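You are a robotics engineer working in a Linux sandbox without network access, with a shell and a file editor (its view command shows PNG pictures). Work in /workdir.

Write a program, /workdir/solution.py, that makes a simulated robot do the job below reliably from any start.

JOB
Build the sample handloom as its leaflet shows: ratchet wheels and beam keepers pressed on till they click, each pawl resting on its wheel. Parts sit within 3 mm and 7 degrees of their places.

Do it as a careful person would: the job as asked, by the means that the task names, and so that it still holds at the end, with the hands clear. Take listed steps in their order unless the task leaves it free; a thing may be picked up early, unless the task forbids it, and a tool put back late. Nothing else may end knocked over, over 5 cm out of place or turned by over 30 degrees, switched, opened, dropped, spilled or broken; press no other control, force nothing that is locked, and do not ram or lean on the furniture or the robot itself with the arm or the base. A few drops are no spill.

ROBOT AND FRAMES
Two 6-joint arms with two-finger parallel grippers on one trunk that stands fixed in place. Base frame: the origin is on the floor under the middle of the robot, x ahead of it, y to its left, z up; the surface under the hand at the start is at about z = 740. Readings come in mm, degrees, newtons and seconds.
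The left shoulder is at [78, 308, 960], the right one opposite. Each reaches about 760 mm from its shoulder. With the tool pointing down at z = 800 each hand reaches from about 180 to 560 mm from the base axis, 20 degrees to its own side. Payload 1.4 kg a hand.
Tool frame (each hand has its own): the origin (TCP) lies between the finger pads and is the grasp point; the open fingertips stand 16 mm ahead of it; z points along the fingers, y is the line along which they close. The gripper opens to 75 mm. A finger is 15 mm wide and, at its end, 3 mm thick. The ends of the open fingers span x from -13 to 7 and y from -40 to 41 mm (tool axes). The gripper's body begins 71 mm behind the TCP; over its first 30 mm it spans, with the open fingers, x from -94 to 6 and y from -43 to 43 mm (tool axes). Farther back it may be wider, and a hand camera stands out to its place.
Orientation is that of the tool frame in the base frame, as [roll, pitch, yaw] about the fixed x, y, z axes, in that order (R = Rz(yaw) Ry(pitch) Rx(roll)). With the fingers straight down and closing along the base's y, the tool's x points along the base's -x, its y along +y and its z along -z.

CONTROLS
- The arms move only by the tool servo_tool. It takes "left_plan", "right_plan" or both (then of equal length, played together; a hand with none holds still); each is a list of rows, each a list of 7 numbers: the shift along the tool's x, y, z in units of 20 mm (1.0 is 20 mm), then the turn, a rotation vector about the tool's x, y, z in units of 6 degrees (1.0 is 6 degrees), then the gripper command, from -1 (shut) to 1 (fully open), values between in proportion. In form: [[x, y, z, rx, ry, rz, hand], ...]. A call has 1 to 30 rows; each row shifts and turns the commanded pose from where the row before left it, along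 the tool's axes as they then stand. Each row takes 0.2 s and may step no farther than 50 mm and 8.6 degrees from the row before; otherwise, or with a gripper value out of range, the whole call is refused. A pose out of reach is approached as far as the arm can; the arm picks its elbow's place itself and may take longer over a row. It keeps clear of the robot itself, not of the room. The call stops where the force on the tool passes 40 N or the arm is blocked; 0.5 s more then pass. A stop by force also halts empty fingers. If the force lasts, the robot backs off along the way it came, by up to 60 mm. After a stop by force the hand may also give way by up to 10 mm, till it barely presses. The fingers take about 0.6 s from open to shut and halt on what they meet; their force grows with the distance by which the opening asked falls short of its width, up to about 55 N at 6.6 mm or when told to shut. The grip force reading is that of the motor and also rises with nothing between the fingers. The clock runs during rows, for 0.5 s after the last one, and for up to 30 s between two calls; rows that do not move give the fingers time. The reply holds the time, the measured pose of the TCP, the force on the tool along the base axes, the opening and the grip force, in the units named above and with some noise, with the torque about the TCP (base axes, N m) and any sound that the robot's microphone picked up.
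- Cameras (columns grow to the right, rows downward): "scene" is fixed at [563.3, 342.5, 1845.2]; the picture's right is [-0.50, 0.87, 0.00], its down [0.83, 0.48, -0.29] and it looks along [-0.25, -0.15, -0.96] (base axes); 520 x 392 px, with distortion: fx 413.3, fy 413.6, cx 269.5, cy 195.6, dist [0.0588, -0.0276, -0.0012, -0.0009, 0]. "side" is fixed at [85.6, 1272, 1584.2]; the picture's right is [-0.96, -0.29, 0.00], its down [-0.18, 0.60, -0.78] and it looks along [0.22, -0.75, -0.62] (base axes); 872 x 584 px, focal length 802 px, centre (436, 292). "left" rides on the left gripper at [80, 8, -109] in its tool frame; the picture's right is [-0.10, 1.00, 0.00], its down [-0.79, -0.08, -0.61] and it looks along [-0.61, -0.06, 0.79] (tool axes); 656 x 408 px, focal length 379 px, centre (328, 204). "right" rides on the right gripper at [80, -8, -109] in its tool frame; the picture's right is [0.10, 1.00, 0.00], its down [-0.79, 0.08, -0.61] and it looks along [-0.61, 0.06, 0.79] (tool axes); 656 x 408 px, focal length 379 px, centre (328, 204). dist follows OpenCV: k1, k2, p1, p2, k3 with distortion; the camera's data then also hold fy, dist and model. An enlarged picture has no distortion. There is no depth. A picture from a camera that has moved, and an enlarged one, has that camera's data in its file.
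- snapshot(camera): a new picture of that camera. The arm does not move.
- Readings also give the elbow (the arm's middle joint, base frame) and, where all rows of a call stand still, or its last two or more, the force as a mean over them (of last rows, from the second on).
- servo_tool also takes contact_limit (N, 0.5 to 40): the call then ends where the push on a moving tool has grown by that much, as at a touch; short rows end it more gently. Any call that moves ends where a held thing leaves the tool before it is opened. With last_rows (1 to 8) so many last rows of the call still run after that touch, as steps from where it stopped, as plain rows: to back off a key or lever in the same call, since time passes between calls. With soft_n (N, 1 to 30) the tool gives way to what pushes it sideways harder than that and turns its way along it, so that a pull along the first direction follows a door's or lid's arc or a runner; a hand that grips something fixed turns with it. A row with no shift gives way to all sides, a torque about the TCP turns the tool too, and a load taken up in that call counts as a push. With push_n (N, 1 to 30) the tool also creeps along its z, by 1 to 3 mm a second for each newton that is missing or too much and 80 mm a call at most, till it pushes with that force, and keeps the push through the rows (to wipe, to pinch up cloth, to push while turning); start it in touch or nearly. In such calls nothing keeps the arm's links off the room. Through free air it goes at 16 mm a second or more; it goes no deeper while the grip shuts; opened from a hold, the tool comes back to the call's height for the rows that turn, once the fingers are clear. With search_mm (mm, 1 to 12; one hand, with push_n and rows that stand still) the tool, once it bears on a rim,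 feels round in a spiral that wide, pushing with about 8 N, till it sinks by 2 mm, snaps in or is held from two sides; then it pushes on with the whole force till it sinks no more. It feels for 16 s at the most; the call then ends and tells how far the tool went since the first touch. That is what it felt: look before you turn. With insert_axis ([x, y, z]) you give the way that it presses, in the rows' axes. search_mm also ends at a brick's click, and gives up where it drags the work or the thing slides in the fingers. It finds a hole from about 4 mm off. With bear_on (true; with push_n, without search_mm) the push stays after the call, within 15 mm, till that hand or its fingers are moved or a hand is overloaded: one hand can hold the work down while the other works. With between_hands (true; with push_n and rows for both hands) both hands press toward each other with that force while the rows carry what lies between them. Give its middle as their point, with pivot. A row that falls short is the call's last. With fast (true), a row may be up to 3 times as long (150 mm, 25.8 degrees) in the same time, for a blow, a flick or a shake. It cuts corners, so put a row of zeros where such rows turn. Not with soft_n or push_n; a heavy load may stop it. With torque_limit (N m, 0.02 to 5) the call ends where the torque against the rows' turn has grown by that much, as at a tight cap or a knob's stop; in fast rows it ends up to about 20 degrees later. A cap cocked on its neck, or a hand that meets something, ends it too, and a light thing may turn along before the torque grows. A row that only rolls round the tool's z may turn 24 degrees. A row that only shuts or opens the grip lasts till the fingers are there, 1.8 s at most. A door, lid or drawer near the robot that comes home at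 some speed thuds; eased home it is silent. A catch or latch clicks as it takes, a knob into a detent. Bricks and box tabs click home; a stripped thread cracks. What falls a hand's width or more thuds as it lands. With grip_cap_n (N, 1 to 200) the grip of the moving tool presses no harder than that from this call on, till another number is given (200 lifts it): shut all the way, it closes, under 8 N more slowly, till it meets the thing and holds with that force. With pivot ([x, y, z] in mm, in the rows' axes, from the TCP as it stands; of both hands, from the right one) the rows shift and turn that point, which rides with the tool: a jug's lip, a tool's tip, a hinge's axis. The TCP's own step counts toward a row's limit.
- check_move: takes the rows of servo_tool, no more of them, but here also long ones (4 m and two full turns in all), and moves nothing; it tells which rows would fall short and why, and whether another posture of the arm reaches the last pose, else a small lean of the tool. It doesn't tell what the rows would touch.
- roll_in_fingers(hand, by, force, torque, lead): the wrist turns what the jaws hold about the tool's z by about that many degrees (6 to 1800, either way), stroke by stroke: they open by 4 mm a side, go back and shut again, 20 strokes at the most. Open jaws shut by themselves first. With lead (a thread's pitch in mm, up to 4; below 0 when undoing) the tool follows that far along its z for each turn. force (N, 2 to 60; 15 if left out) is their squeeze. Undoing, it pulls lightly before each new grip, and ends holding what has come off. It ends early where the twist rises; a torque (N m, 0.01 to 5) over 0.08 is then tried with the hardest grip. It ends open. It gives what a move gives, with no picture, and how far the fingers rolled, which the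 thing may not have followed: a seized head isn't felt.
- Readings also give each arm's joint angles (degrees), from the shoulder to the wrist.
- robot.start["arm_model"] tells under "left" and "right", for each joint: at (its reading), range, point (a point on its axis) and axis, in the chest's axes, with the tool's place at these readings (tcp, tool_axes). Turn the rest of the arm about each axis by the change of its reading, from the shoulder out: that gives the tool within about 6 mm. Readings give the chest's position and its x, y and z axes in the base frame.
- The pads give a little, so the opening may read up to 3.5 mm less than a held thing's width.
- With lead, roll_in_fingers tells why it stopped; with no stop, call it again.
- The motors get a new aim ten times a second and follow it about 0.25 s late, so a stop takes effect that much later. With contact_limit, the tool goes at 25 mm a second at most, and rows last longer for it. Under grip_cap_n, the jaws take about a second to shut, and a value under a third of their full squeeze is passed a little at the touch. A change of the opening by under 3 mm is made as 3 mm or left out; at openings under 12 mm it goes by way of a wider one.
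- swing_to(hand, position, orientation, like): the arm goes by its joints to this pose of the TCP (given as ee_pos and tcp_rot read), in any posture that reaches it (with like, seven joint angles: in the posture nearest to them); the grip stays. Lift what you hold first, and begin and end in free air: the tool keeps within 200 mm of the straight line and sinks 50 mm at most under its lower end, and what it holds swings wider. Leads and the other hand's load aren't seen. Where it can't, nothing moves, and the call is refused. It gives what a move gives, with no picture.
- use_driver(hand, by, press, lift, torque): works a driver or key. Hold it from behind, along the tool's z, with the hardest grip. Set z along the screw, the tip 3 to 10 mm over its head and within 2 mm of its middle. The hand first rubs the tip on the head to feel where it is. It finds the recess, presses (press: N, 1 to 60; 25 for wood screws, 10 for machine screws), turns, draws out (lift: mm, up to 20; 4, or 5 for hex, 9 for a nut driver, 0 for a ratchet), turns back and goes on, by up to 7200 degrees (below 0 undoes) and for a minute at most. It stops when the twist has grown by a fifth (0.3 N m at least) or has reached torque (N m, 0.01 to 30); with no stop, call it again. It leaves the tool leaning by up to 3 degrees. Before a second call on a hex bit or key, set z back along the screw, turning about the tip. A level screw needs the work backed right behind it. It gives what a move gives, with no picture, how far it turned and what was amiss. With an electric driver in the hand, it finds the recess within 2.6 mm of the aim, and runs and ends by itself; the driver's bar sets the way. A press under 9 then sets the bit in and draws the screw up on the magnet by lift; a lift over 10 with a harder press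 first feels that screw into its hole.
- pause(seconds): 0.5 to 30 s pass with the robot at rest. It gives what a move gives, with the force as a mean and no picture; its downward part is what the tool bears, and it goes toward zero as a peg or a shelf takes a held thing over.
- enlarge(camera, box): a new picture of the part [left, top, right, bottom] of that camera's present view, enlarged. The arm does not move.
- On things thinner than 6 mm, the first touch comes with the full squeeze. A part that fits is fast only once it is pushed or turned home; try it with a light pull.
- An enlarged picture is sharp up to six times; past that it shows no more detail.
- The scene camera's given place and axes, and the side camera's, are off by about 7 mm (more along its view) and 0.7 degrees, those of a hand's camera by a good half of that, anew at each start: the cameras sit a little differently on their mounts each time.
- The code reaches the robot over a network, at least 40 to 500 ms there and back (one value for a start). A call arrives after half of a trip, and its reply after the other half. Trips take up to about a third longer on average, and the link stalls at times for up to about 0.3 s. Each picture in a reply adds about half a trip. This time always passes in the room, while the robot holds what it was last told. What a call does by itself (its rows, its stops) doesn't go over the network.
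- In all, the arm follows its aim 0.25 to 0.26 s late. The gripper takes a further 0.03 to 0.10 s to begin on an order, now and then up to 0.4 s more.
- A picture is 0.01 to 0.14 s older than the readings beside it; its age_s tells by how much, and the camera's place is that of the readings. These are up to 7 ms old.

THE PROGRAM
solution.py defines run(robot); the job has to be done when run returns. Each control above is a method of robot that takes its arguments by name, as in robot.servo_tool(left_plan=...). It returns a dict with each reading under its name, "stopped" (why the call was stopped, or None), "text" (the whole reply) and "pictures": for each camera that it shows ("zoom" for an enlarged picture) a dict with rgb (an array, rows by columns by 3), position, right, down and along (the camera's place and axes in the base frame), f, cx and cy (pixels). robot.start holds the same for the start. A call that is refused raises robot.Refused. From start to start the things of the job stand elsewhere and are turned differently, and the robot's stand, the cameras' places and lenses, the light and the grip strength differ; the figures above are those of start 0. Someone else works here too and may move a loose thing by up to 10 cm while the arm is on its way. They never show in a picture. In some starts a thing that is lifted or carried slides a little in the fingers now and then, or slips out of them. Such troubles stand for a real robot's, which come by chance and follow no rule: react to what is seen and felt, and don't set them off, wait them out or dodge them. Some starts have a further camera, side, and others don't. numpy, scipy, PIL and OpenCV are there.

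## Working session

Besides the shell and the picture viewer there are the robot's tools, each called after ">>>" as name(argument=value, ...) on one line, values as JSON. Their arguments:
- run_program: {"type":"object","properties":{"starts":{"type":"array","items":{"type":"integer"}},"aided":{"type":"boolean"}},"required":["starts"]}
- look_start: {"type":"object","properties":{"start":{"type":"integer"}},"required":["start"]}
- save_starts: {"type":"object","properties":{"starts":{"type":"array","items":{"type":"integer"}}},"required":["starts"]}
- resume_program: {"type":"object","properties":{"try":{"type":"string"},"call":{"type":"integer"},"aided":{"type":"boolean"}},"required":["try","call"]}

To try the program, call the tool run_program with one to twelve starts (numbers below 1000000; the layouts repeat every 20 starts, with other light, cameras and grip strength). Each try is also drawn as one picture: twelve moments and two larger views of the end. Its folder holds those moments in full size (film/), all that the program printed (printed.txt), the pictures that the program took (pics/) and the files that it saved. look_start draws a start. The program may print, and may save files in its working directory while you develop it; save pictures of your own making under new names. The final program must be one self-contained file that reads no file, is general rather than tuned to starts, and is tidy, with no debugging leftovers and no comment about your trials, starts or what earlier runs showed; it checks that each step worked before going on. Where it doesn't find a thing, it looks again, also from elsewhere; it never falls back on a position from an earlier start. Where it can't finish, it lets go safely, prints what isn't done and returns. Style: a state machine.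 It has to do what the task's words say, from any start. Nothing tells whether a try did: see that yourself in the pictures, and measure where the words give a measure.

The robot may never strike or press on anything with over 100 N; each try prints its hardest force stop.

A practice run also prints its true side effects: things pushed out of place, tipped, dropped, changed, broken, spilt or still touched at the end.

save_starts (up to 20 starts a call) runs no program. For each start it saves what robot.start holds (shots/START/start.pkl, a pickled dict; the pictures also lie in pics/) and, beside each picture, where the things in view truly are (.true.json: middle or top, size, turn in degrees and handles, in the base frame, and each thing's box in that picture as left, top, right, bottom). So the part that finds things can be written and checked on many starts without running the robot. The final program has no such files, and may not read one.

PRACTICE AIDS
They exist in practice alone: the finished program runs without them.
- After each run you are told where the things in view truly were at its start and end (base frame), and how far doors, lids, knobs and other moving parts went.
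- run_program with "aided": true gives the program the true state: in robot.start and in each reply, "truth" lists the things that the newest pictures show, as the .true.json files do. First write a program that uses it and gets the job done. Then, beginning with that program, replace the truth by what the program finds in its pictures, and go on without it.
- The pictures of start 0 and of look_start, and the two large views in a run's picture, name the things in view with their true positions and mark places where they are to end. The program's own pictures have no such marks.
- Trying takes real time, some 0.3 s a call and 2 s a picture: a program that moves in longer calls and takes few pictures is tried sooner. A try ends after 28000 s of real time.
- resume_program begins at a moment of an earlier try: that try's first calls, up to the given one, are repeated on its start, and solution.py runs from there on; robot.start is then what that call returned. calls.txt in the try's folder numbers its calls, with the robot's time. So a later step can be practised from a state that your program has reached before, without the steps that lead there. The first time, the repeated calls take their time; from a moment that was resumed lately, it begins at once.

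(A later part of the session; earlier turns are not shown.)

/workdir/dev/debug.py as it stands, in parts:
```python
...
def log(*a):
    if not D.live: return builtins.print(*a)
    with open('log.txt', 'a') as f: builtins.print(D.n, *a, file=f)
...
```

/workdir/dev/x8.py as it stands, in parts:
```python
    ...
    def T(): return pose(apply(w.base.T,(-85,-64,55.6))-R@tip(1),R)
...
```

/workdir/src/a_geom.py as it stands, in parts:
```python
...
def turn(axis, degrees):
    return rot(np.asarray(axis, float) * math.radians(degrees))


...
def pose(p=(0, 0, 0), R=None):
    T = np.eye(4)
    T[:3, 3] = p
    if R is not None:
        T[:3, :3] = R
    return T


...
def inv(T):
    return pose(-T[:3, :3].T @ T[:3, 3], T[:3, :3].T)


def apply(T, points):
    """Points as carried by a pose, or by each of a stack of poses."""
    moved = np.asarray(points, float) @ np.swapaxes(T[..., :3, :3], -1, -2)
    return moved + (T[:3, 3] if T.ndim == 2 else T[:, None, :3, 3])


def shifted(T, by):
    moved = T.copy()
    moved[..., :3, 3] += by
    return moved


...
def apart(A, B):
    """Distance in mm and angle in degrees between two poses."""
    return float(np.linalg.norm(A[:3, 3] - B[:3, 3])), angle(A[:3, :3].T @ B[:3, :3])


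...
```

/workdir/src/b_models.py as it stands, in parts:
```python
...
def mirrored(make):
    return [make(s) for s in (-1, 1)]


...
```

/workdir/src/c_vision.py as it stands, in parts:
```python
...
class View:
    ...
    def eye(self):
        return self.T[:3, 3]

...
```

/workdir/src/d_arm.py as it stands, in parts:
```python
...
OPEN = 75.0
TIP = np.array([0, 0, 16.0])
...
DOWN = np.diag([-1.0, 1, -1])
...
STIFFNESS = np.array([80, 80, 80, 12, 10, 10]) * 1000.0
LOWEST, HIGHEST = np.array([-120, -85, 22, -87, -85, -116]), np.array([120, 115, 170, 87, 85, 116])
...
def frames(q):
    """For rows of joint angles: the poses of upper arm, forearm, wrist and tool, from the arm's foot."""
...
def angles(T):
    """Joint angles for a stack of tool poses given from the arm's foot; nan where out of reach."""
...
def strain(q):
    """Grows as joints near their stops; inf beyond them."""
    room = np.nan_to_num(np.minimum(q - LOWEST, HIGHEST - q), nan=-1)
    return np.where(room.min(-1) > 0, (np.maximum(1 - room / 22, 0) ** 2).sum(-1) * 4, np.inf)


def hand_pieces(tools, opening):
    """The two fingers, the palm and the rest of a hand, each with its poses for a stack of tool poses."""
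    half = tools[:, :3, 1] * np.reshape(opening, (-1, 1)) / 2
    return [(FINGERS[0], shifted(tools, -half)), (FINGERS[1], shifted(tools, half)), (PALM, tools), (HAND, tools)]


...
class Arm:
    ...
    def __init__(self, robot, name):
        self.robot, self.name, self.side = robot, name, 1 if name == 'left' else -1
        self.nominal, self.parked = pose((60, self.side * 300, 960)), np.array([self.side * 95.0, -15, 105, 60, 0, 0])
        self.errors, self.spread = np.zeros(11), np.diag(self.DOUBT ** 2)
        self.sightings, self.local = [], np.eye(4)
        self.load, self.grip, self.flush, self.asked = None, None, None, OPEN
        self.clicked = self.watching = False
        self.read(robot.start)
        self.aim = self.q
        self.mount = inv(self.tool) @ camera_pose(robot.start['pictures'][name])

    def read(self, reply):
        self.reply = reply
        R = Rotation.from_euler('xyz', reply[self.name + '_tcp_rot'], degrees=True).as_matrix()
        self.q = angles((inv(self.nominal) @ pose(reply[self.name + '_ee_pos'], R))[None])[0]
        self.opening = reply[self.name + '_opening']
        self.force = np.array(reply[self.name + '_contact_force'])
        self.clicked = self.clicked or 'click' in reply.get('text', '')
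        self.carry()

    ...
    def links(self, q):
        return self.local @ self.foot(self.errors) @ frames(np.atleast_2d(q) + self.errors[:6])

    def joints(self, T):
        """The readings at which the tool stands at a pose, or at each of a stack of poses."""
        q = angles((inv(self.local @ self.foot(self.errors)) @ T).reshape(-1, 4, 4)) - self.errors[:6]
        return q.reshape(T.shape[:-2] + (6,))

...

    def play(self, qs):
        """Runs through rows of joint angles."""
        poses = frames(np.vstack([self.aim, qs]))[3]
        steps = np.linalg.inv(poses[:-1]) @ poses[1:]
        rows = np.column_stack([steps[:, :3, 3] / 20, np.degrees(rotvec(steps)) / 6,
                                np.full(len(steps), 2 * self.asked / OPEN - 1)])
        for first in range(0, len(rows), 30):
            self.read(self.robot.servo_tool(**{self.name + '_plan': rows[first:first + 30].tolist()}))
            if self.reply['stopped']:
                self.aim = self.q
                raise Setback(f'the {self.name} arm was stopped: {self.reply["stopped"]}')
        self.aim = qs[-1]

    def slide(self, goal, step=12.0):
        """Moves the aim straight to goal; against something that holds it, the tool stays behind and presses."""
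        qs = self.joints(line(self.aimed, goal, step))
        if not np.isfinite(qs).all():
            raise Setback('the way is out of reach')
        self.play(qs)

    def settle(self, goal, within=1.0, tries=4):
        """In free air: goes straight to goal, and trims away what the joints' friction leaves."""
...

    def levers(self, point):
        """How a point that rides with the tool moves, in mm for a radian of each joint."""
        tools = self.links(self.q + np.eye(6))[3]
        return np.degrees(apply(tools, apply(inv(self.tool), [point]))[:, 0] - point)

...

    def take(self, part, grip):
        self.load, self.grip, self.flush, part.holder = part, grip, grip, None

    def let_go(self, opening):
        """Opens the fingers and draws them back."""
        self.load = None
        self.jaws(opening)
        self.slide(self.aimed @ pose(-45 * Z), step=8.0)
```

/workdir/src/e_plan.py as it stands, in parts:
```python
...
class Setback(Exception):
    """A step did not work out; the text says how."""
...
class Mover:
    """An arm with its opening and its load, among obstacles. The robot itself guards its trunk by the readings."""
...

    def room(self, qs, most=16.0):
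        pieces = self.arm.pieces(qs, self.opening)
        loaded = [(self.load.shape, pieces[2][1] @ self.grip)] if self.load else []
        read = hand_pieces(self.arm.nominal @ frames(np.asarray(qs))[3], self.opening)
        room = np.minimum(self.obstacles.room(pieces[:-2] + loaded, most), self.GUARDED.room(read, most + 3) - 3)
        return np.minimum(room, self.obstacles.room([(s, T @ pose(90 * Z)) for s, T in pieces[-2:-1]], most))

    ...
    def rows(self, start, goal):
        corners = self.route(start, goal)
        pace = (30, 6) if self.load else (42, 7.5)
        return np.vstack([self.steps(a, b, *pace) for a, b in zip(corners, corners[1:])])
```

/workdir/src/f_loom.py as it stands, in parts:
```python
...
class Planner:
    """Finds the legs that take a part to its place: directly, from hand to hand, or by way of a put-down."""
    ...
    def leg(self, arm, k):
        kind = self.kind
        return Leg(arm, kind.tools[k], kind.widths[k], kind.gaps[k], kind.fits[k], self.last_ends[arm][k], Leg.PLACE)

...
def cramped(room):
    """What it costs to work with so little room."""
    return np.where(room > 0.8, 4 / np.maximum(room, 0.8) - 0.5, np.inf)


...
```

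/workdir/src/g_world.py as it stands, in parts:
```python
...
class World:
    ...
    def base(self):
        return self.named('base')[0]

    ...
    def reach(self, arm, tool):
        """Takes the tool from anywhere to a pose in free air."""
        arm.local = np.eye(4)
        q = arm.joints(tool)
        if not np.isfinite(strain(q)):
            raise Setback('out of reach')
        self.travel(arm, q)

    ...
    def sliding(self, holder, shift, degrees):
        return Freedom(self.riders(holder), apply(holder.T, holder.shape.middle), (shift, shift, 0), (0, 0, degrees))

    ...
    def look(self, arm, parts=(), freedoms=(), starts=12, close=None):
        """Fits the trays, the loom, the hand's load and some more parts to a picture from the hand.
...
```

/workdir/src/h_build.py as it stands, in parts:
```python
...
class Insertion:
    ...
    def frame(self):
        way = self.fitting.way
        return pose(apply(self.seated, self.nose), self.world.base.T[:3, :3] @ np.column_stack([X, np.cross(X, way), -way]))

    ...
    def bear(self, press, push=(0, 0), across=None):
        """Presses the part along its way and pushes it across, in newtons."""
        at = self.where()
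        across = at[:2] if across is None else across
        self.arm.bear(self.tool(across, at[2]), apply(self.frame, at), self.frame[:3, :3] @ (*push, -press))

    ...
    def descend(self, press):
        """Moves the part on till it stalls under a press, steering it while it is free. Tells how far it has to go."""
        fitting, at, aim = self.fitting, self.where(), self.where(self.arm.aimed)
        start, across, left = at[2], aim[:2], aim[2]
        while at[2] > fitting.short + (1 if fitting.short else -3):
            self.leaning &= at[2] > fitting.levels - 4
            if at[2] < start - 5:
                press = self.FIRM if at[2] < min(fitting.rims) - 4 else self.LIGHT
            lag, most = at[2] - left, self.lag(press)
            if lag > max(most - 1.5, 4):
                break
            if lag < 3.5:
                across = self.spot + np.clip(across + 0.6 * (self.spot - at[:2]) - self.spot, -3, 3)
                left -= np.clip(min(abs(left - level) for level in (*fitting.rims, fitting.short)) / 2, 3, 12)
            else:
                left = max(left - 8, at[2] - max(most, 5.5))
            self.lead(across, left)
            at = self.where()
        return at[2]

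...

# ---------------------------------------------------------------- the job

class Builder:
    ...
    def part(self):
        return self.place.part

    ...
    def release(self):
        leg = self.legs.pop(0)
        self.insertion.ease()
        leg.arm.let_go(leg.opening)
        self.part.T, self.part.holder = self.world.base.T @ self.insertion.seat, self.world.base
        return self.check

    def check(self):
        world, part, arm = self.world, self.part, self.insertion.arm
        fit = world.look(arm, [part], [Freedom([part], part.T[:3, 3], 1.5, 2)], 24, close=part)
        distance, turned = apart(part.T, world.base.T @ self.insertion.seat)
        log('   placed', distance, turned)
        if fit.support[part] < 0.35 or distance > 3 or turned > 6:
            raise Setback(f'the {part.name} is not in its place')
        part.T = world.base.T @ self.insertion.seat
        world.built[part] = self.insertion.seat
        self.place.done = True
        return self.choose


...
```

```bash
cd /workdir && cat dev/mk.py dev/debug.py dev/x8.py dev/plib.py; cat dev/sum.sh dev/lg.sh dev/ins.sh
```

```text
# mk.py [final] [resume=RUN:CALL] [stop=expr] [exp=file]
import sys,glob,re,base64,json,os,cv2
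a=dict((x.split('=',1)+[1])[:2] for x in sys.argv[1:])
src='\n\n'.join(open(f).read().strip('\n')+'\n' for f in sorted(glob.glob('/workdir/src/*.py')))
if 'final' not in a:
    b=src[src.index('class Builder'):]
    states=sorted(set(re.findall(r'self\.(\w+)\b(?!\(|\.|\[)',' '.join(re.findall(r'return .*',b))))&set(re.findall(r'def (\w+)\(self\)',b))|{'rise'})
    head='\nSTATES=%r\nSTOP=%s\nEXPERIMENT=None\nRESUME=None\n'%(states,'lambda s,name:'+a['stop'] if 'stop' in a else None)
    if 'resume' in a:
        run,call=a['resume'].split(':'); d=glob.glob('/workdir/runs/%s*'%run)[0]
        f=sorted(glob.glob(d+'/state%04d_*.pk'%int(call.split('_')[0])),key=os.path.getmtime); f=[x for x in f if '_' not in call or x.endswith(call.split('_',1)[1]+'.pk')][0]
        start=d.split('start')[-1]; cams={}
        for c in('scene','left','right'):
            g=[x for x in sorted(glob.glob('/workdir/runs/*_start%s/pics/000_%s.json'%(start,c)))][0]
            j=json.load(open(g)); j['rgb']=cv2.imread(g[:-4]+'png').shape; cams[c]=j
        head+='RESUME=%r\nCAMS=%r\n'%(base64.b64encode(open(f,'rb').read()),cams); print('resume',os.path.basename(d),os.path.basename(f))
    src+=head+open('/workdir/dev/debug.py').read()
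    if 'exp' in a: src+='\n'+open(a['exp']).read()
compile(src,'s','exec'); open(a.get('out','/workdir/solution.py'),'w').write(src); print(len(src.split('\n')),'lines')

# ================================================================ DEV ONLY
import pickle, io, os, time, builtins, traceback, base64, zlib
np.set_printoptions(precision=1, suppress=True, linewidth=200)
_SH = dict(SHAPES); _SH.update(F0=FINGERS[0], F1=FINGERS[1], PALM=PALM, HAND=HAND, L0=LINKS[0], L1=LINKS[1], L2=LINKS[2], TRUNK=TRUNK, SHO=SHOULDERS)
_ID = {id(v): k for k, v in _SH.items()}
class D: n = 0; robot = None; t0 = time.time(); k = 0; builder = None; clock = 0; live = False; pic = 0
def log(*a):
    if not D.live: return builtins.print(*a)
    with open('log.txt', 'a') as f: builtins.print(D.n, *a, file=f)
class _P(pickle.Pickler):
    def persistent_id(s, o):
        if id(o) in _ID: return 'S' + _ID[id(o)]
        if isinstance(o, Spy): return 'robot'
        if isinstance(o, type) and globals().get(o.__name__) is o: return 'C' + o.__name__
class _U(pickle.Unpickler):
    def persistent_load(s, k): return D.robot if k == 'robot' else _SH[k[1:]] if k[0] == 'S' else globals()[k[1:]]
def dumps(o):
    b = io.BytesIO(); _P(b, 2).dump(o); return zlib.compress(b.getvalue())
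def loads(b): return _U(io.BytesIO(zlib.decompress(b))).load()
def _slim(r): return {k: v for k, v in r.items() if k not in ('pictures', 'arm_model', 'truth')}
class Spy:
    def __init__(s, r): s.r = r; s.start = r.start; s.Refused = r.Refused; s.truth = r.start.get('truth')
    def __getattr__(s, name):
        f = getattr(s.r, name)
        def call(**kw):
            D.n += 1
            r = f(**kw)
            if r.get('truth'): s.truth = r['truth']
            if r.get('pictures'): D.pic = D.n; open('piclist.txt', 'a').write('%d\n' % D.n)
            D.clock = r.get('clock', D.clock)
            t = r.get('text', '')
            if r.get('stopped'): log('   STOPPED', r['stopped'])
            odd = [l for l in t.split('\n') if not l.startswith(('left_', 'right_', 'chest', 'left j', 'right j', 'clock'))]
            if odd and name == 'servo_tool': log('   TEXT', odd, {k: v for k, v in r.items() if not k.startswith(('left', 'right', 'chest', 'clock', 'text', 'pictures', 'truth'))})
            with open('calls.pk', 'ab') as o: pickle.dump((D.n, name, kw, _slim(r)), o)
            return r
        return call
_read = Arm.read
def _read2(s, r): _read(s, _slim(r))
Arm.read = _read2
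def overlay(fit, view, gamma=.7):
    im = np.ascontiguousarray((255 * (view.rgb[:, :, ::-1] / 255) ** gamma).astype(np.uint8))
    for m in fit.marks:
        if m.view is view:
            for p, t in zip(m.pixels, m.trust): cv2.circle(im, tuple(int(round(c * 16)) for c in p), 14, (0, 255, 0) if t > .55 else (0, 0, 255), -1, cv2.LINE_AA, 4)
    return im
_fit = Fit.__init__
def _fit2(s, views, things, scene, freedoms, *a, **k):
    before = {t: t.T for t in list(things) + list(views)}; t0 = time.time()
    _fit(s, views, things, scene, freedoms, *a, **k)
    def mv(t):
        p = apply(before[t], t.shape.middle) if isinstance(t, Thing) else before[t][:3, 3]
        d = untwist(t.T @ inv(before[t]), p); return '%s %.1f' % (d[:3], np.degrees(np.linalg.norm(d[3:])))
    D.k += 1
    log('   fit', D.k, 'sc %.0f' % s.score, 'cam', mv(views[0]), '|', ' | '.join('%s %.2f/%d %s' % (t.name, s.support[t], s.count[t], mv(t) if i < 2 or any(f.members == [t] for f in freedoms) else '') for i, t in enumerate([t for t in things if s.count[t] or any(f.members == [t] for f in freedoms)])), '%.1fs' % (time.time() - t0))
    if D.live:
        for i, v in enumerate(views[::-1][:3 if len(views) < 4 and D.n > 33 else 1]): cv2.imwrite('f%04d_%d.jpg' % (D.k, D.pic - i), overlay(s, v), [1, 80])
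    D.fit = s
Fit.__init__ = _fit2
_play = Arm.play
def _play2(s, qs, **k):
    ok = _play(s, qs, **k)
    if D.live:
        with open('joints.pk', 'ab') as o: pickle.dump((D.n, s.name, np.array(qs), s.q, s.force, k), o)
    return ok
Arm.play = _play2
_look = World.look
def _look2(s, *a, **k):
    if D.live: open('look%04d.pk' % (D.n + 1), 'wb').write(dumps((s, a, k)))
    return _look(s, *a, **k)
World.look = _look2
def _wrap(name):
    f = getattr(Builder, name)
    def state(s, *a, **k):
        if D.live:
            open('state%04d_%s.pk' % (D.n, name), 'wb').write(dumps((s, name, D.n, D.k)))
            log('==', name, getattr(getattr(s, 'place', None), 'kind', ''), 'clock %.0f real %.0f' % (D.clock, time.time() - D.t0))
            if STOP and STOP(s, name): raise KeyboardInterrupt
        try: return f(s, *a, **k)
        except Setback as e: log('   SETBACK', e); raise
    state.__name__ = name
    setattr(Builder, name, state)
import re as _re, inspect as _in
for _n in STATES: _wrap(_n)
def run(robot):
    D.robot = Spy(robot); D.live = True; D.t0 = time.time()
    try:
        if RESUME:
            b, name, D.n, D.k = loads(base64.b64decode(RESUME))
            D.robot.start = dict(robot.start, pictures={c: dict(p, rgb=np.zeros(p['rgb'], np.uint8)) for c, p in CAMS.items()})
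            for old, new in zip(sum(b.steps, []), sum(leaflet_steps(), [])): old.fitting, old.T = new.fitting, new.T
            if getattr(b, 'insertion', None) and b.place: b.insertion.fitting = b.place.fitting
        else:
            b, name = Builder(D.robot), 'rise'
        D.builder = b
        if EXPERIMENT: EXPERIMENT(b, name)
        else: b.run(getattr(b, name))
    except KeyboardInterrupt: log('stopped on purpose')
    except Exception: log(traceback.format_exc()); builtins.print(traceback.format_exc()[-100:])
    log('END clock %.0f real %.0f' % (D.clock, time.time() - D.t0))
def true_of(name,near):
    ts=[t for t in (D.robot.truth or []) if name in t['name']]
    return min(ts,key=lambda t:np.linalg.norm(np.array(t['centre'])-near)) if ts else None
def show(I,tag='',truth=False):
    a=I.arm; R=inv(I.frame)@a.tool@a.grip@inv(I.seated)@I.frame; t=''
    if truth:
        a.robot.snapshot(camera=a.name); t=true_of(a.load.name.split()[-1],a.load.T[:3,3]); t=t and (t['centre'],t['foot_top_z'],t['yaw'],t['tilt'])
    log(tag,'at',I.where(),'tilt',np.degrees(rotvec(R)),'F',a.force@I.frame[:3,:3],t)
def extra(a): return [l for l in a.reply['text'].split('\n') if not l.startswith(('left_','right_','chest','left j','right j'))]

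def _trace(name):
    f = getattr(Insertion, name)
    def g(s, *a, **k):
        r = f(s, *a, **k)
        if name == 'lead': show(s, '      L')
        elif name == 'bear': show(s, '      B%.0f%s' % (a[0], np.array(a[1]) if len(a) > 1 else ''))
        elif name == 'measure': show(s, '    measure shift %s' % s.shift)
        elif name == 'hover': show(s, '    hover %s' % s.signs)
        elif name == 'attempt': log('    ATTEMPT', s.part.name, r)
        return r
    setattr(Insertion, name, g)
for _n in ('lead', 'bear', 'hover', 'measure', 'attempt'): _trace(_n)
def see(I,tag,arms=None,p=None):
    w=I.world; o=w.other(I.arm); p=apply(I.seated,(0,0,0)) if p is None else p
    for a in arms or (o,I.arm):
        v=w.zoomed(a.name,a.tool@a.mount,p,70); cv2.imwrite('z_%s_%s.jpg'%(tag,a.name),(255*(v.rgb[:,:,::-1]/255)**.7).astype(np.uint8))
    t=true_of('cloth',p); b=true_of('base',p); log(tag,t and t['centre'],b and b['centre'])
TIPS=np.array([(x,y,15.8) for x in(6.1,-5.5) for y in(-2.3,2.3)])
def pokes(w,a,point,d,back=8):
    Rs=Rotation.random(20000,0).as_matrix(); Rs=Rs[(Rs[:,:,2]@d>.25)&(Rs[:,2,2]<-.2)]
    pts=np.vstack([f.corners for f in FINGERS]); ld=np.einsum('nij,i->nj',Rs,d)
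    keep=(ld@pts.T).max(1)<(ld@TIPS.T).max(1)+.01; Rs,ld=Rs[keep],ld[keep]
    wt=np.exp((ld@TIPS.T)*1.5); tips=wt@TIPS/wt.sum(1,keepdims=True)
    T=np.tile(np.eye(4),(len(Rs),1,1)); T[:,:3,:3]=Rs; T[:,:3,3]=point-np.einsum('nij,nj->ni',Rs,tips)
    q=a.joints(shifted(T,-back*d)); c=strain(q); ok=np.flatnonzero(np.isfinite(c)); ok=ok[np.argsort(c[ok])][:400]
    room=w.mover(a,0).room(q[ok],back-1.); out=[]
    for k,r in zip(ok,room):
        if r>back-3:
            tools=a.links(q[k]+np.eye(6))[3]; lv=np.degrees(apply(tools,[tips[k]])[:,0]-(point-back*d))
            defl=np.degrees(lv@d*20/STIFFNESS); out.append((c[k]+strain(q[k]+defl)+np.abs(defl).max()/8,k,defl))
    out.sort(key=lambda o:o[0]); log(a.name,len(ok),len(out),out[0],q[out[0][1]],T[out[0][1]][:3,2])
    return T[out[0][1]],tips[out[0][1]]
def push(a,T,tip,d,f):
    p=apply(a.tool,tip); goal=apply(T,tip); a.bear(shifted(T,d*((p-goal)@d)),p,f*d)
    p=apply(a.tool,tip)-goal; log('   ',a.name,f,'depth %.1f'%(p@d),'side',p-d*(p@d),'F %.1f'%(a.force@-d),'off %.0f %.1f'%apart(a.tool,a.aimed))
def EXPERIMENT(b,name):
    I=b.insertion; a=I.arm; w=b.world; part=I.part; F=I.frame
    I.leaning[:]=False; I.bear(0)
    a.load=None; a.jaws(19); a.slide(a.aimed@pose(-35*Z),8); part.T=shifted(I.seated,5*F[:3,2])
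    R0=I.tool((0,0),0)[:3,:3]; th=11
    R=turn(F[:3,0],th)@R0
    if (R[:,2]@F[:3,2])>0.01: R=turn(F[:3,0],-th)@R0
    op=56; s=np.sign(R[:,1]@-F[:3,2]); a.jaws(op)
    def tip(k): return np.array([0,k*s*a.opening/2,15.8])
    def sh(tag): log(tag,'in',apply(inv(w.base.T)@a.tool,tip(1))-(-85,0,40.6),'out',apply(inv(w.base.T)@a.tool,tip(-1))-(-85,0,40.6),'F',a.force@w.base.T[:3,:3],'open',a.opening,a.reply[a.name+'_grip_force'],'off %.0f %.1f'%apart(a.tool,a.aimed))
    def T(): return pose(apply(w.base.T,(-85,-64,55.6))-R@tip(1),R)
    a.settle(T()@pose(-20*Z),2); w.look(a,starts=24); a.settle(T()@pose(-6*Z)); sh('hover'); a.slide(shifted(T(),-3*Z),2); sh('touch'); see(I,'a')
    d=-F[:3,2]
    def bear(N,P):
        p=apply(a.tool,tip(1)); o=apply(a.tool,tip(-1)); T0=pose(p-R@tip(1),R); T0=shifted(T0,F[:3,0]*((apply(w.base.T,(-85,0,0))-p)@F[:3,0]))
        goal=a.joints(T0)+np.degrees((a.levers(p)@(-N*Z)+a.levers(o)@(P*d))/STIFFNESS)
        dist,tu=apart(a.aimed,a.links(goal)[3,0]); a.play(np.linspace(a.aim,goal,2+int(max(dist/4,tu/2)))[1:]); sh('N %d P %d'%(N,P))
    bear(3,0); a.jaws(45); bear(5,0); a.jaws(41); sh('closed')
    for P in (3,5,7,9,11,13,15,17,19,21,23):
        bear(3+P,P); a.asked=0; a.read(w.robot.servo_tool(**{a.name+'_plan':[[0]*6+[-1]]*6},grip_cap_n=3+.8*P)); sh('   cap%d'%(3+.8*P))
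        if a.clicked or apply(inv(w.base.T)@a.tool,tip(-1))[1]>-95: break
    see(I,'c')
    for p in np.r_[np.arange(P-5,0,-5),0]: bear(p+1,p)
    a.jaws(50); a.slide(a.aimed@pose(-30*Z),8); see(I,'d')
def see(I,tag,arms=None,p=None):
    w=I.world; o=w.other(I.arm); p=apply(I.seated,(0,0,0)) if p is None else p
    for a in arms or (o,I.arm):
        v=w.zoomed(a.name,a.tool@a.mount,p,70); cv2.imwrite('z_%s_%s.jpg'%(tag,a.name),(255*(v.rgb[:,:,::-1]/255)**.7).astype(np.uint8))
    t=true_of('cloth',p); b=true_of('base',p); log(tag,t and t['centre'],b and b['centre'])
TIPS=np.array([(x,y,15.8) for x in(6.1,-5.5) for y in(-2.3,2.3)])
def pokes(w,a,point,d,back=8):
    Rs=Rotation.random(20000,0).as_matrix(); Rs=Rs[(Rs[:,:,2]@d>.25)&(Rs[:,2,2]<-.2)]
    pts=np.vstack([f.corners for f in FINGERS]); ld=np.einsum('nij,i->nj',Rs,d)
    keep=(ld@pts.T).max(1)<(ld@TIPS.T).max(1)+.01; Rs,ld=Rs[keep],ld[keep]
    wt=np.exp((ld@TIPS.T)*1.5); tips=wt@TIPS/wt.sum(1,keepdims=True)
    T=np.tile(np.eye(4),(len(Rs),1,1)); T[:,:3,:3]=Rs; T[:,:3,3]=point-np.einsum('nij,nj->ni',Rs,tips)
    q=a.joints(shifted(T,-back*d)); c=strain(q); ok=np.flatnonzero(np.isfinite(c)); ok=ok[np.argsort(c[ok])][:400]
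    room=w.mover(a,0).room(q[ok],back-1.); out=[]
    for k,r in zip(ok,room):
        if r>back-3:
            tools=a.links(q[k]+np.eye(6))[3]; lv=np.degrees(apply(tools,[tips[k]])[:,0]-(point-back*d))
            defl=np.degrees(lv@d*20/STIFFNESS); out.append((c[k]+strain(q[k]+defl)+np.abs(defl).max()/8,k,defl))
    out.sort(key=lambda o:o[0]); log(a.name,len(ok),len(out),out[0],q[out[0][1]],T[out[0][1]][:3,2])
    return T[out[0][1]],tips[out[0][1]]
def push(a,T,tip,d,f):
    p=apply(a.tool,tip); goal=apply(T,tip); a.bear(shifted(T,d*((p-goal)@d)),p,f*d)
    p=apply(a.tool,tip)-goal; log('   ',a.name,f,'depth %.1f'%(p@d),'side',p-d*(p@d),'F %.1f'%(a.force@-d),'off %.0f %.1f'%apart(a.tool,a.aimed))
#!/bin/bash
for d in /workdir/runs/$1_start*; do echo "-- ${d##*start}: $(grep -E 'ATTEMPT|placed|SETB|STOPP|Error' $d/log.txt | sed -E 's/ +/ /g; s/ATTEMPT //; s/(\.[0-9])[0-9]+/\1/g; s/ True/+/; s/ False/-/; s/^[0-9]+ placed/=/; s/ (side|beam)//' | cut -c1-90 | tr '\n' ';' | sed 's/;=/=/g' | cut -c1-${2:-700})"; done
#!/bin/bash
# lg.sh RUN FROMCALL [TOCALL] [width]
d=$(ls -d /workdir/runs/$1* | head -1); awk -v a=${2:-0} -v b=${3:-99999} '($1+0>=a && $1+0<=b) || $1!~/^[0-9]+$/' $d/log.txt | cut -c1-${4:-200}
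#!/bin/bash
dev/lg.sh $1 $2 $3 170 | grep -E " at \[|== insert|TEXT|STOP|SETB|ATTEMPT|placed" | sed 's/  */ /g; s/\[ /[/g; s/ \]/]/g; s/\.\([] ]\)/\1/g; s/ at / /; s/ tilt / t/; s/F \[/F[/'
```

```bash
cd /workdir && python3 - <<'E'
import re
p='src/d_arm.py'; s=open(p).read()
s=s.replace("""self.clicked = self.clicked or 'click' in reply.get('text', '')""","""self.clicked = self.clicked or any(sound in str(reply.get('heard')) for sound in ('snap', 'click'))""")
s=s.replace('''    def play(self, qs):
        """Runs through rows of joint angles."""''','''    def play(self, qs, squeeze=200):
        """Runs through rows of joint angles, while the fingers press with at most squeeze newtons."""''')
s=s.replace('''            self.read(self.robot.servo_tool(**{self.name + '_plan': rows[first:first + 30].tolist()}))
''','''            self.read(self.robot.servo_tool(**{self.name + '_plan': rows[first:first + 30].tolist()}, grip_cap_n=squeeze))
''')
a=s.index('    def levers(self'); b=s.index('    def take(self')
s=s[:a]+'''    def levers(self, point, q):
        """How a point that rides with the tool moves, in mm for a radian of each joint."""
        tools = self.links(np.vstack([q, q + np.eye(6)]))[3]
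        return np.degrees(apply(tools[1:], apply(inv(tools[0]), [point]))[:, 0] - point)

    def compliance(self, point):
        """How far such a point gives way, in mm for each newton."""
        levers = self.levers(point, self.q)
        return levers.T / STIFFNESS @ levers

    def strained(self, tool, pushes):
        """The aim with which the soft joints, held at the pose tool, push with some forces, each at its point."""
        q = self.joints(tool)
        if not np.isfinite(q).all():
            raise Setback('the way is out of reach')
        return q + sum(np.degrees(self.levers(point, q) @ force / STIFFNESS) for point, force in pushes)

    def bear(self, tool, pushes):
        goal = np.clip(self.strained(tool, pushes), LOWEST, HIGHEST)
        distance, turned = apart(self.aimed, self.links(goal)[3, 0])
        self.play(np.linspace(self.aim, goal, 2 + int(max(distance / 4, turned / 2)))[1:])

    def jaws(self, opening, squeeze=200):
        self.asked, self.squeeze = float(np.clip(opening, 0, OPEN)), squeeze
        self.play(np.tile(self.aim, (3 if squeeze == 200 else 6, 1)))

'''+s[b:]
s=s.replace('''    def play(self, qs, squeeze=200):
        """Runs through rows of joint angles, while the fingers press with at most squeeze newtons."""''','''    def play(self, qs):
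        """Runs through rows of joint angles."""''')
s=s.replace('''            self.read(self.robot.servo_tool(**{self.name + '_plan': rows[first:first + 30].tolist()}, grip_cap_n=squeeze))
''','''            plan = {self.name + '_plan': rows[first:first + 30].tolist()}
            self.read(self.robot.servo_tool(**plan, grip_cap_n=self.squeeze))
''')
s=s.replace("self.load, self.grip, self.flush, self.asked = None, None, None, OPEN","self.load, self.grip, self.flush, self.asked, self.squeeze = None, None, None, OPEN, 200")
open(p,'w').write(s)

p='src/h_build.py'; s=open(p).read()
s=s.replace("self.arm.bear(self.tool(across, at[2]), apply(self.frame, at), self.frame[:3, :3] @ (*push, -press))","self.arm.bear(self.tool(across, at[2]), [(apply(self.frame, at), self.frame[:3, :3] @ (*push, -press))])")
s=s.replace("while at[2] > fitting.short + (1 if fitting.short else -3):","while at[2] > (1 if fitting.short else -3):")
s=s.replace('''# ---------------------------------------------------------------- the job
''','''class Clamp:
    """Presses a wheel home with one hand: one fingertip leans on the beam's core, the other squeezes the wheel on.

    The beam lies loose, so it is that fingertip's friction that holds it against the push, and its load keeps the
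    loom from sliding."""

    TILT, WIDE, MOST = 11, 62.0, 25

    def __init__(self, world, wheel):
        self.world, self.foothold = world, np.array([world.built[wheel][0, 3], -65, 55.6])
        options = []
        for self.arm, lean, self.inner in itertools.product(world.arms, range(-30, 31, 10), (-1, 1)):
            self.R = turn(Y, lean) @ turn(X, self.TILT) @ turn(Z, 90 - 90 * self.inner) @ DOWN
            tool = self.tool(self.foothold, self.WIDE)
            qs = self.arm.joints(np.array([shifted(tool, 8 * Z), tool @ pose(-Planner.BACK * Z)]))
            if np.isfinite(strain(qs)).all():
                aim = self.arm.strained(tool, self.pushes(tool, self.MOST, 40))
                room = min(*Mover(self.arm, world.things, self.WIDE).room(qs, 8.0), Mover.guard(self.arm, [aim], 40)[0] + 8)
                cost = strain(qs).mean() + strain(np.clip(aim, LOWEST + 1, HIGHEST - 1)) + cramped(room) + (lean / 25) ** 2
                options.append((cost + 2 * (np.abs(self.arm.aim - self.arm.parked).max() < 1), self.arm, self.R, self.inner))
        if not options or not np.isfinite(min(option[0] for option in options)):
            raise Setback('there is no room to press the wheel on')
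        _, self.arm, self.R, self.inner = min(options, key=lambda option: option[0])

    def tool(self, tip, opening):
        """The tool's pose with the inner fingertip at a point of the base's frame."""
        return self.world.base.T @ pose(tip - self.R @ (TIP + self.inner * opening / 2 * Y), self.R)

    def pushes(self, tool, force, opening):
        inner, outer = apply(tool, mirrored(lambda s: TIP - s * self.inner * opening / 2 * Y))
        return [(inner, -(force + 4) * Z), (outer, force * self.world.base.T[:3, 1])]

    def tip(self):
        return apply(inv(self.world.base.T) @ self.arm.tool, TIP + self.inner * self.arm.opening / 2 * Y)

    def bear(self, force):
        tool = self.tool(np.r_[self.foothold[0], self.tip()[1:]], self.arm.opening)
        self.arm.bear(tool, self.pushes(tool, force, self.arm.opening))

    def press(self):
        arm, world = self.arm, self.world
        arm.jaws(self.WIDE)
        world.reach(arm, self.tool(self.foothold, self.WIDE) @ pose(-30 * Z))
        world.look(arm, starts=24)
        arm.settle(self.tool(self.foothold + 7 * Z, self.WIDE))
        arm.slide(self.tool(self.foothold - 3 * Z, self.WIDE), step=2.0)
        for opening in (54, 47, 42):
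            self.bear(0)
            arm.jaws(opening)
        arm.clicked = False
        for force in range(3, self.MOST + 1, 2):
            self.bear(force)
            arm.jaws(0, squeeze=3 + 0.8 * force)
            if arm.clicked or arm.opening < 24:
                break
        for force in np.arange(force - 5, -5, -5).clip(0):
            self.bear(force)
        arm.let_go(arm.opening + 16)
        return arm.clicked


# ---------------------------------------------------------------- the job
''')
s=s.replace('''        self.part.T, self.part.holder = self.world.base.T @ self.insertion.seat, self.world.base
        return self.check
''','''        self.part.T, self.part.holder = self.world.base.T @ self.insertion.seat, self.world.base
        self.world.built[self.part] = self.insertion.seat
        return self.press if self.place.fitting.clicks and not leg.arm.clicked else self.check

    def press(self):
        for _ in range(3):
            if Clamp(self.world, self.part).press():
                return self.check
        raise Setback(f'the {self.part.name} does not click')
''')
s=s.replace("        world.built[part] = self.insertion.seat\n        self.place.done","        self.place.done")
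open(p,'w').write(s)

p='src/e_plan.py'; s=open(p).read()
s=s.replace('''    def room(self, qs, most=16.0):
        pieces = self.arm.pieces(qs, self.opening)
        loaded = [(self.load.shape, pieces[2][1] @ self.grip)] if self.load else []
        read = hand_pieces(self.arm.nominal @ frames(np.asarray(qs))[3], self.opening)
        room = np.minimum(self.obstacles.room(pieces[:-2] + loaded, most), self.GUARDED.room(read, most + 3) - 3)
''','''    @classmethod
    def guard(cls, arm, qs, opening, most=16.0):
        return cls.GUARDED.room(hand_pieces(arm.nominal @ frames(np.asarray(qs))[3], opening), most + 3) - 3

    def room(self, qs, most=16.0):
        pieces = self.arm.pieces(qs, self.opening)
        loaded = [(self.load.shape, pieces[2][1] @ self.grip)] if self.load else []
        room = np.minimum(self.obstacles.room(pieces[:-2] + loaded, most), self.guard(self.arm, qs, self.opening, most))
''')
open(p,'w').write(s)

p='dev/debug.py'; s=open(p).read()
s=s.replace("            if getattr(b, 'insertion', None) and b.place","            for a in b.world.arms: a.__dict__.setdefault('squeeze', 200)\n            if getattr(b, 'insertion', None) and b.place")
s+='''_cb = Clamp.bear
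def _cb2(s, f):
    _cb(s, f); a = s.arm
    log('      C%d' % f, 'tip', s.tip() - s.foothold, 'open', a.opening, 'F', a.force @ s.world.base.T[:3, :3], 'off %.0f %.1f' % apart(a.tool, a.aimed), a.clicked)
Clamp.bear = _cb2
'''
open(p,'w').write(s)
E
cat dev/envd.py dev/env.py; python3 dev/mk.py resume=023_start0:778
```

```text
exec(open('/workdir/dev/env.py').read())
STATES=[];STOP=None
exec(compile(open('/workdir/dev/debug.py').read(),'debug','exec'))
def undist(p):
    Km=np.array([[p['f'],0,p['cx']-.5],[0,p.get('fy',p['f']),p['cy']-.5],[0,0,1]])
    q=dict(p); q['rgb']=cv2.undistort(p['rgb'],Km,np.array(p.get('dist',[0]*5)),None,K(p)); return q
def rundir(r): return glob.glob('/workdir/runs/%s*'%r)[0]
class Replay:
    "hands back the recorded pictures from call n on"
    def __init__(s,run,n=0):
        s.d=rundir(run); s.n=n; s.start={'pictures':{c:loadpic(None,s.d+'/pics/000_%s.png'%c) for c in('scene','left','right')}} if os.path.exists(s.d+'/pics/000_scene.png') else None
    def _next(s):
        ns=[int(x) for x in open(s.d+'/piclist.txt')]; fs=sorted([f for f in glob.glob(s.d+'/pics/*.png') if not os.path.basename(f).startswith('000_')],key=lambda f:int(os.path.basename(f).split('_')[0]))
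        i=[k for k,n in enumerate(ns) if n>s.n][0]; s.n=ns[i]; f=fs[i-len(ns)]
        return {'pictures':{f.split('_')[-1][:-4]:loadpic(None,f)}}
    def snapshot(s,**k): return s._next()
    def enlarge(s,**k): return s._next()
def state(run,n):
    D.robot=Replay(run,n); f=sorted(glob.glob(rundir(run)+'/state%04d_*.pk'%n),key=os.path.getmtime)[0]; return loads(open(f,'rb').read())[0]
def relook(run,n):
    D.robot=Replay(run,n-1); return loads(open(rundir(run)+'/look%04d.pk'%n,'rb').read())
def calls(run):
    out=[];f=open(rundir(run)+'/calls.pk','rb')
    try:
        while 1: out.append(pickle.load(f))
    except EOFError: return out
def stream(run,name):
    out=[];f=open(rundir(run)+'/'+name,'rb')
    try:
        while 1: out.append(pickle.load(f))
    except EOFError: return out
import re,json,glob,pickle,sys,time,os
os.environ.setdefault('OPENBLAS_NUM_THREADS','1')
exec(open('/workdir/dev/meas.py').read())
for _f in sorted(glob.glob('/workdir/src/[b-y]_*.py')): exec(compile(open(_f).read(),_f,'exec'))
_s=open('/workdir/dev/pm.py').read(); exec(_s[_s.index('def draw'):_s.index('def layout')])
def kit(base,lt,rt):
    W=[Thing('base',SHAPES['base'],flat(base[0],base[1],762,base[2]))]
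    for n,p in(('frame tray',lt),('fittings tray',rt)):
        T=flat(p[0],p[1],740,p[2]); W.append(Thing(n,SHAPES[n],T)); W+=[Thing(k,SHAPES[k],T@P) for k,P in PACKING[n]]
    return W
def truth(s):
    seen={}
    for f in glob.glob(f'/workdir/shots/{s%20}/pics/*.true.json'):
        for t in json.load(open(f))['things']: seen[(t['name'],tuple(t['centre']))]=t
    return list(seen.values())
def true_kit(s):
    T=truth(s); g=lambda n:[t for t in T if t['name']==n][0]; f=lambda n,o=0:g(n)['centre'][:2]+[g(n)['yaw']+o]
    return kit(f('loom base'),f('plain loom side'),f('sample shuttle',90))
def read_pose(r,h): return pose(r[h+'_ee_pos'],Rotation.from_euler('xyz',r[h+'_tcp_rot'],degrees=True).as_matrix())
class FakeRobot:
    def __init__(s,n=0): s.start=pickle.load(open(f'/workdir/shots/{n}/start.pkl','rb'))
def hulls(view,things,im=None,col=(0,255,0),gamma=.6):
    if im is None: im=np.ascontiguousarray((255*(view.rgb[:,:,::-1]/255)**gamma).astype(np.uint8))
    for t in things:
        for s in t.shape.solids:
            u,d=view.project(apply(t.T,s.corners))
            if d.min()>20: cv2.polylines(im,[(cv2.convexHull(u.astype(np.float32))*4).astype(np.int32)],True,col,1,cv2.LINE_AA,2)
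    return im
resume 023_start0 state0778_release.pk
1968 lines
```

>>> resume_program(try="023_start0", call=778)

```text
start 0: the program ran to its end; ended at 1164 s after 142 calls; force stops 0; side effects: none; picture: runs/030_start0/film.png
truly, at the start (base frame, mm): loom base middle [345.0, 172.0, 751.0], turned -89.0 degrees; pinned loom side middle [328.0, 560.0, 801.0], turned 3.0 degrees; cross rail middle [330.0, 512.0, 771.0], turned 3.0 degrees; cloth beam middle [358.0, -59.0, 772.0], turned -93.0 degrees; pawl middle [380.0, -223.0, 751.0], turned -3.0 degrees; heddle post middle [215.0, 397.0, 804.0], turned -87.0 degrees; plain loom side middle [325.0, 614.0, 801.0], turned 3.0 degrees; cross rail middle [333.0, 470.0, 771.0], turned 3.0 degrees; warp beam middle [355.0, -123.0, 772.0], turned -93.0 degrees; pawl middle [458.0, -227.0, 751.0], turned -3.0 degrees; heddle post middle [459.0, 411.0, 804.0], turned -87.0 degrees; heddle middle [335.0, 428.0, 794.0], turned 3.0 degrees; sample shuttle middle [352.0, -171.0, 755.0], turned -93.0 degrees; beam keeper middle [201.0, -278.0, 760.0], turned 171.0 degrees; beam keeper middle [312.0, -267.0, 764.0], turned -3.0 degrees; beam keeper middle [356.0, -289.0, 765.0], turned -3.0 degrees
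truly, at the end (base frame, mm): loom base middle [346.0, 172.0, 751.0], turned -89.0 degrees; pinned loom side middle [250.0, 171.0, 800.0], turned -89.0 degrees; cross rail middle [343.0, 301.0, 814.0], turned 1.0 degrees; cloth beam middle [344.0, 258.0, 803.0], turned -89.0 degrees; pawl middle [380.0, -223.0, 751.0], turned -3.0 degrees; heddle post middle [410.0, 174.0, 800.0], turned -89.0 degrees; plain loom side middle [431.0, 174.0, 801.0], turned -89.0 degrees; cross rail middle [348.0, 45.0, 814.0], turned 1.0 degrees; warp beam middle [350.0, 87.0, 803.0], turned -89.0 degrees; pawl middle [458.0, -227.0, 751.0], turned -3.0 degrees; heddle post middle [282.0, 171.0, 800.0], turned 91.0 degrees; heddle middle [335.0, 428.0, 794.0], turned 3.0 degrees; sample shuttle middle [352.0, -171.0, 755.0], turned -93.0 degrees; beam keeper middle [201.0, -278.0, 760.0], turned 171.0 degrees; beam keeper middle [312.0, -267.0, 764.0], turned -3.0 degrees; beam keeper middle [356.0, -289.0, 764.0], turned -3.0 degrees
e Setback(f'the {part.name} is not in its place')
<run_path>.Setback: the wheel is not in its place
```

```bash
cd /workdir && dev/lg.sh 030 0 9999 190 | grep -v "^[0-9]*  *[LB][0-9 \[]" | head -120
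```

```text
778 == release wheel clock 0 real 0
781 == press wheel clock 958 real 3
784    fit 103 sc 167 cam [-3.3  1.2  0.5] 0.4 | base 0.53/81 [ 1.  -0.8  0. ] 0.3 | plain side 0.95/37 [ 1.  -1.3  0. ] 0.3 | pinned side 0.74/141  | post 0.94/158  | post 0.13/23  | rail 0
788       C0 tip [-0.4 -1.2 -0.8] open 62.4 F [-0.4  0.9  1.2] off 11 2.2 False
790       C0 tip [-0.6 -2.4 -0.9] open 54.4 F [0.  0.3 4.6] off 12 2.6 False
792       C0 tip [-0.2 -4.  -0.8] open 47.4 F [ 0.1 -0.3  1.8] off 11 2.9 False
794       C3 tip [ 1.4 -3.8 -0.6] open 41.7 F [-3.3 -4.5  6.2] off 6 1.5 False
796       C5 tip [ 0.4 -5.2 -0.8] open 38.4 F [-0.3 -4.3  7.9] off 13 3.1 False
798       C7 tip [ 0.6 -7.1 -1. ] open 34.7 F [-1.1 -6.3  9.8] off 21 5.0 False
800       C9 tip [ 0.5 -6.9 -0.8] open 34.7 F [ 0.2 -6.7 10.4] off 30 6.9 False
802       C11 tip [ 0.6 -6.5 -0.7] open 34.7 F [ 0.4 -9.2 12.1] off 39 8.6 False
804       C13 tip [ 0.5 -7.6 -0.6] open 32.6 F [ 0.6 -9.2 13.7] off 48 10.6 False
806       C15 tip [ 0.5 -7.3 -0.6] open 32.6 F [  1.  -13.1  15.2] off 57 12.5 False
808       C17 tip [ 0.6 -6.8 -0.5] open 32.6 F [  0.9 -14.4  17.2] off 65 14.3 False
810    TEXT ['heard: snap'] {'stopped': None, 'heard': 'snap'}
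810       C19 tip [ 0.8 -6.5 -0.4] open 32.0 F [ -1.1 -16.1  16.7] off 74 16.3 True
812       C14 tip [ 0.2 -7.2 -0.7] open 32.0 F [ -1.9 -11.9  14. ] off 53 11.6 True
813       C9 tip [ 0.2 -8.1 -0.8] open 31.8 F [-1.2 -7.9 13.2] off 31 7.1 True
814       C4 tip [ -0.5 -10.7  -1. ] open 30.9 F [ 2.3 -0.7  8.3] off 12 2.6 True
815       C0 tip [ -0.6 -14.8  -1. ] open 29.6 F [ 1.2 -2.5  5.2] off 9 2.0 True
817 == check wheel clock 1018 real 56
820    fit 104 sc 558 cam [ 1.7  0.4 -0.3] 0.2 | wheel 0.78/120 [-0.8  1.4 -0.2] 2.7 | base 0.79/183 [0.1 1.1 0. ] 0.3 | frame tray 0.89/240  | plain side 0.93/71  | pinned side 0.38/444  | 
820    placed 0.9308543601678585 2.586311817476097
820 == choose wheel clock 1018 real 59
820 == plan wheel clock 1018 real 59
820 == spot wheel clock 1018 real 61
824    fit 105 sc 88 cam [-3.4  0.  -0.2] 0.6 | wheel 0.83/139 [ 1.3 -0.7 -0.3] 3.0 | fittings tray 0.66/162 [ 1. -0.  0.] 0.2 | base 0.87/31  | plain side 0.56/9  | rail 1.00/8  0.2s
827    fit 106 sc 93 cam [ 0.8 -0.4 -0.6] 0.3 | wheel 0.87/134 [-0.3  0.4 -0.2] 0.2 | fittings tray 0.71/160 [-0.4  0.4  0. ] 0.0 | base 0.71/34  | plain side 0.80/10  | rail 1.00/5  0.2s
827 == grasp wheel clock 1033 real 68
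834 == weigh wheel clock 1042 real 73
835    fit 107 sc 107 cam [ 0.4 -0.1  0. ] 0.2 | fittings tray 0.76/161 [0.2 0.3 0. ] 0.1 | base 0.77/71 [-0.3 -0.1  0. ] 0.2 | plain side 0.80/5  | rail 1.00/14  | wheel 0.86/144 [ 0.   0.6
835 == plan wheel clock 1042 real 74
835 == offer wheel clock 1042 real 74
837    fit 108 sc 108 cam [-1.3 -1.3 -0.1] 0.5 | fittings tray 0.81/161 [ 0.4 -0.1  0. ] 0.0 | base 0.93/43 [0.2 1.3 0. ] 0.4 | plain side 0.84/19  | rail 0.95/19  | wheel 0.89/142 [-1.2 -1.
837 == spot wheel clock 1049 real 80
840    fit 109 sc 26 cam [ 2.9  2.9 -1.3] 0.5 | wheel 0.99/87 [-0.3 -0.6  0.3] 2.3 0.1s
844    fit 110 sc 28 cam [-0.4 -0.6  0.1] 0.1 | wheel 0.94/85 [ 0.   0.1 -0. ] 0.5 0.1s
844 == grasp wheel clock 1059 real 89
853 == weigh wheel clock 1070 real 97
854    fit 111 sc 18 cam [ 0. -0.  0.] 0.0 | wheel 0.97/58 [ 0.1 -0.2  0.3] 0.9 0.1s
854 == plan wheel clock 1070 real 97
854 == carry wheel clock 1070 real 97
857    fit 112 sc 157 cam [3.1 1.  2.9] 1.0 | fittings tray 0.51/87 [-1.  -1.3  0. ] 0.1 | base 0.83/126 [-0.4  0.3  0. ] 0.1 | pinned side 0.74/160  | rail 0.98/141  | warp beam 0.46/162  |
858 == insert wheel clock 1087 real 116
862    fit 113 sc 487 cam [-2.1 -0.9  1.1] 0.9 | fittings tray 0.80/230 [-4.5  0.5  0. ] 0.2 | base 0.82/191 [-3.1 -0.7  0. ] 0.4 | pinned side 0.75/413  | post 0.61/206  | rail 1.00/76  | r
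862     measure shift [ 2.5  0.7 -0.2] at [ 2.6  3.  29.8] tilt [-11.3  -0.4   1.2] F [-4.  -0.1  5.2] 
864     hover [-1 -1] at [-0.1  2.3 26.6] tilt [-12.1  -0.   -0.1] F [-3.6 -0.6  3.1] 
874     ATTEMPT wheel True
874 == release wheel clock 1102 real 136
877 == press wheel clock 1107 real 140
880    fit 114 sc 149 cam [0.3 1.5 0.4] 0.6 | fittings tray 0.69/97 [ 1.  -1.7  0. ] 0.5 | base 0.24/71 [-1.4  0.4  0. ] 0.1 | plain side 0.44/9  | pinned side 0.36/157  | rail 0.77/163  | w
885       C0 tip [ 0.3  0.3 -1.7] open 62.4 F [1.  0.2 2.8] off 10 2.0 False
887       C0 tip [ 0.1 -0.8 -1.7] open 54.4 F [-0.7 -1.9  3.2] off 11 2.4 False
889       C0 tip [ 0.4 -2.4 -1.6] open 47.4 F [-2.5 -2.5  4.1] off 11 2.1 False
891       C3 tip [ 0.4 -2.2 -1.5] open 42.3 F [ 0.6 -2.4  5.8] off 8 0.5 False
893       C5 tip [ 0.8 -7.4 -2.8] open 28.6 F [-1.4 -4.6  7.5] off 12 1.5 False
895       C7 tip [ 0.9 -7.1 -2.9] open 28.4 F [ 2.1 -4.8 10.9] off 18 3.0 False
897       C9 tip [ 0.8 -6.8 -3.1] open 28.4 F [ -0.4 -10.3  11.6] off 24 4.4 False
899       C11 tip [ 1.2 -6.3 -3.3] open 28.4 F [ -1.3 -11.2  12.7] off 30 6.0 False
901       C13 tip [ 1.1 -5.8 -3.2] open 28.2 F [ -0.8 -13.6  16.5] off 37 7.6 False
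903       C15 tip [ 1.2 -5.4 -3.4] open 28.2 F [ -0.4 -15.3  17. ] off 43 9.0 False
905       C17 tip [ 1.4 -5.  -3.4] open 28.1 F [  3.1 -15.2  19.8] off 49 10.5 False
907       C19 tip [ 1.5 -4.4 -3.5] open 28.1 F [ -0.5 -18.9  22.8] off 55 11.9 False
909       C21 tip [ 1.8 -4.1 -3.6] open 28.1 F [  2.2 -19.2  24.1] off 61 13.5 False
910    TEXT ['heard: snap'] {'stopped': None, 'heard': 'snap'}
911       C16 tip [ 1.3 -4.6 -3.5] open 27.9 F [ -4.5 -15.9  17.3] off 47 10.1 True
912       C11 tip [ 1.3 -5.4 -3.1] open 27.7 F [ 2.1 -9.1 15.4] off 32 6.5 True
913       C6 tip [ 0.9 -6.4 -3.3] open 27.7 F [-0.4 -6.9 10.7] off 16 3.2 True
914       C1 tip [ 1.  -7.8 -2.8] open 27.7 F [ 1.6 -0.   6.4] off 9 0.9 True
915       C0 tip [ 0.7 -8.3 -3. ] open 27.7 F [-1.5 -1.8  5.4] off 10 1.4 True
916    TEXT ['heard: pop'] {'stopped': None, 'heard': 'pop'}
917 == check wheel clock 1164 real 193
920    fit 115 sc 602 cam [1.  0.9 1.3] 0.5 | wheel 0.95/150 [-1.4 -0.7 -0.1] 0.9 | fittings tray 0.70/338 [-1.2  1.3  0. ] 0.2 | base 0.69/227  | plain side 0.25/4  | pinned side 0.62/438  
920    placed 4.592855163622342 0.922023331717705
920    SETBACK the wheel is not in its place
920 Traceback (most recent call last):
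  File "solution.py", line 1937, in run
    else: b.run(getattr(b, name))
          ~~~~~^^^^^^^^^^^^^^^^^^
  File "solution.py", line 1675, in run
    state = state()
  File "solution.py", line 1918, in state
    try: return f(s, *a, **k)
                ~^^^^^^^^^^^^
  File "solution.py", line 1823, in check
    raise Setback(f'the {part.name} is not in its place')
<run_path>.Setback: the wheel is not in its place

920 END clock 1164 real 196
```

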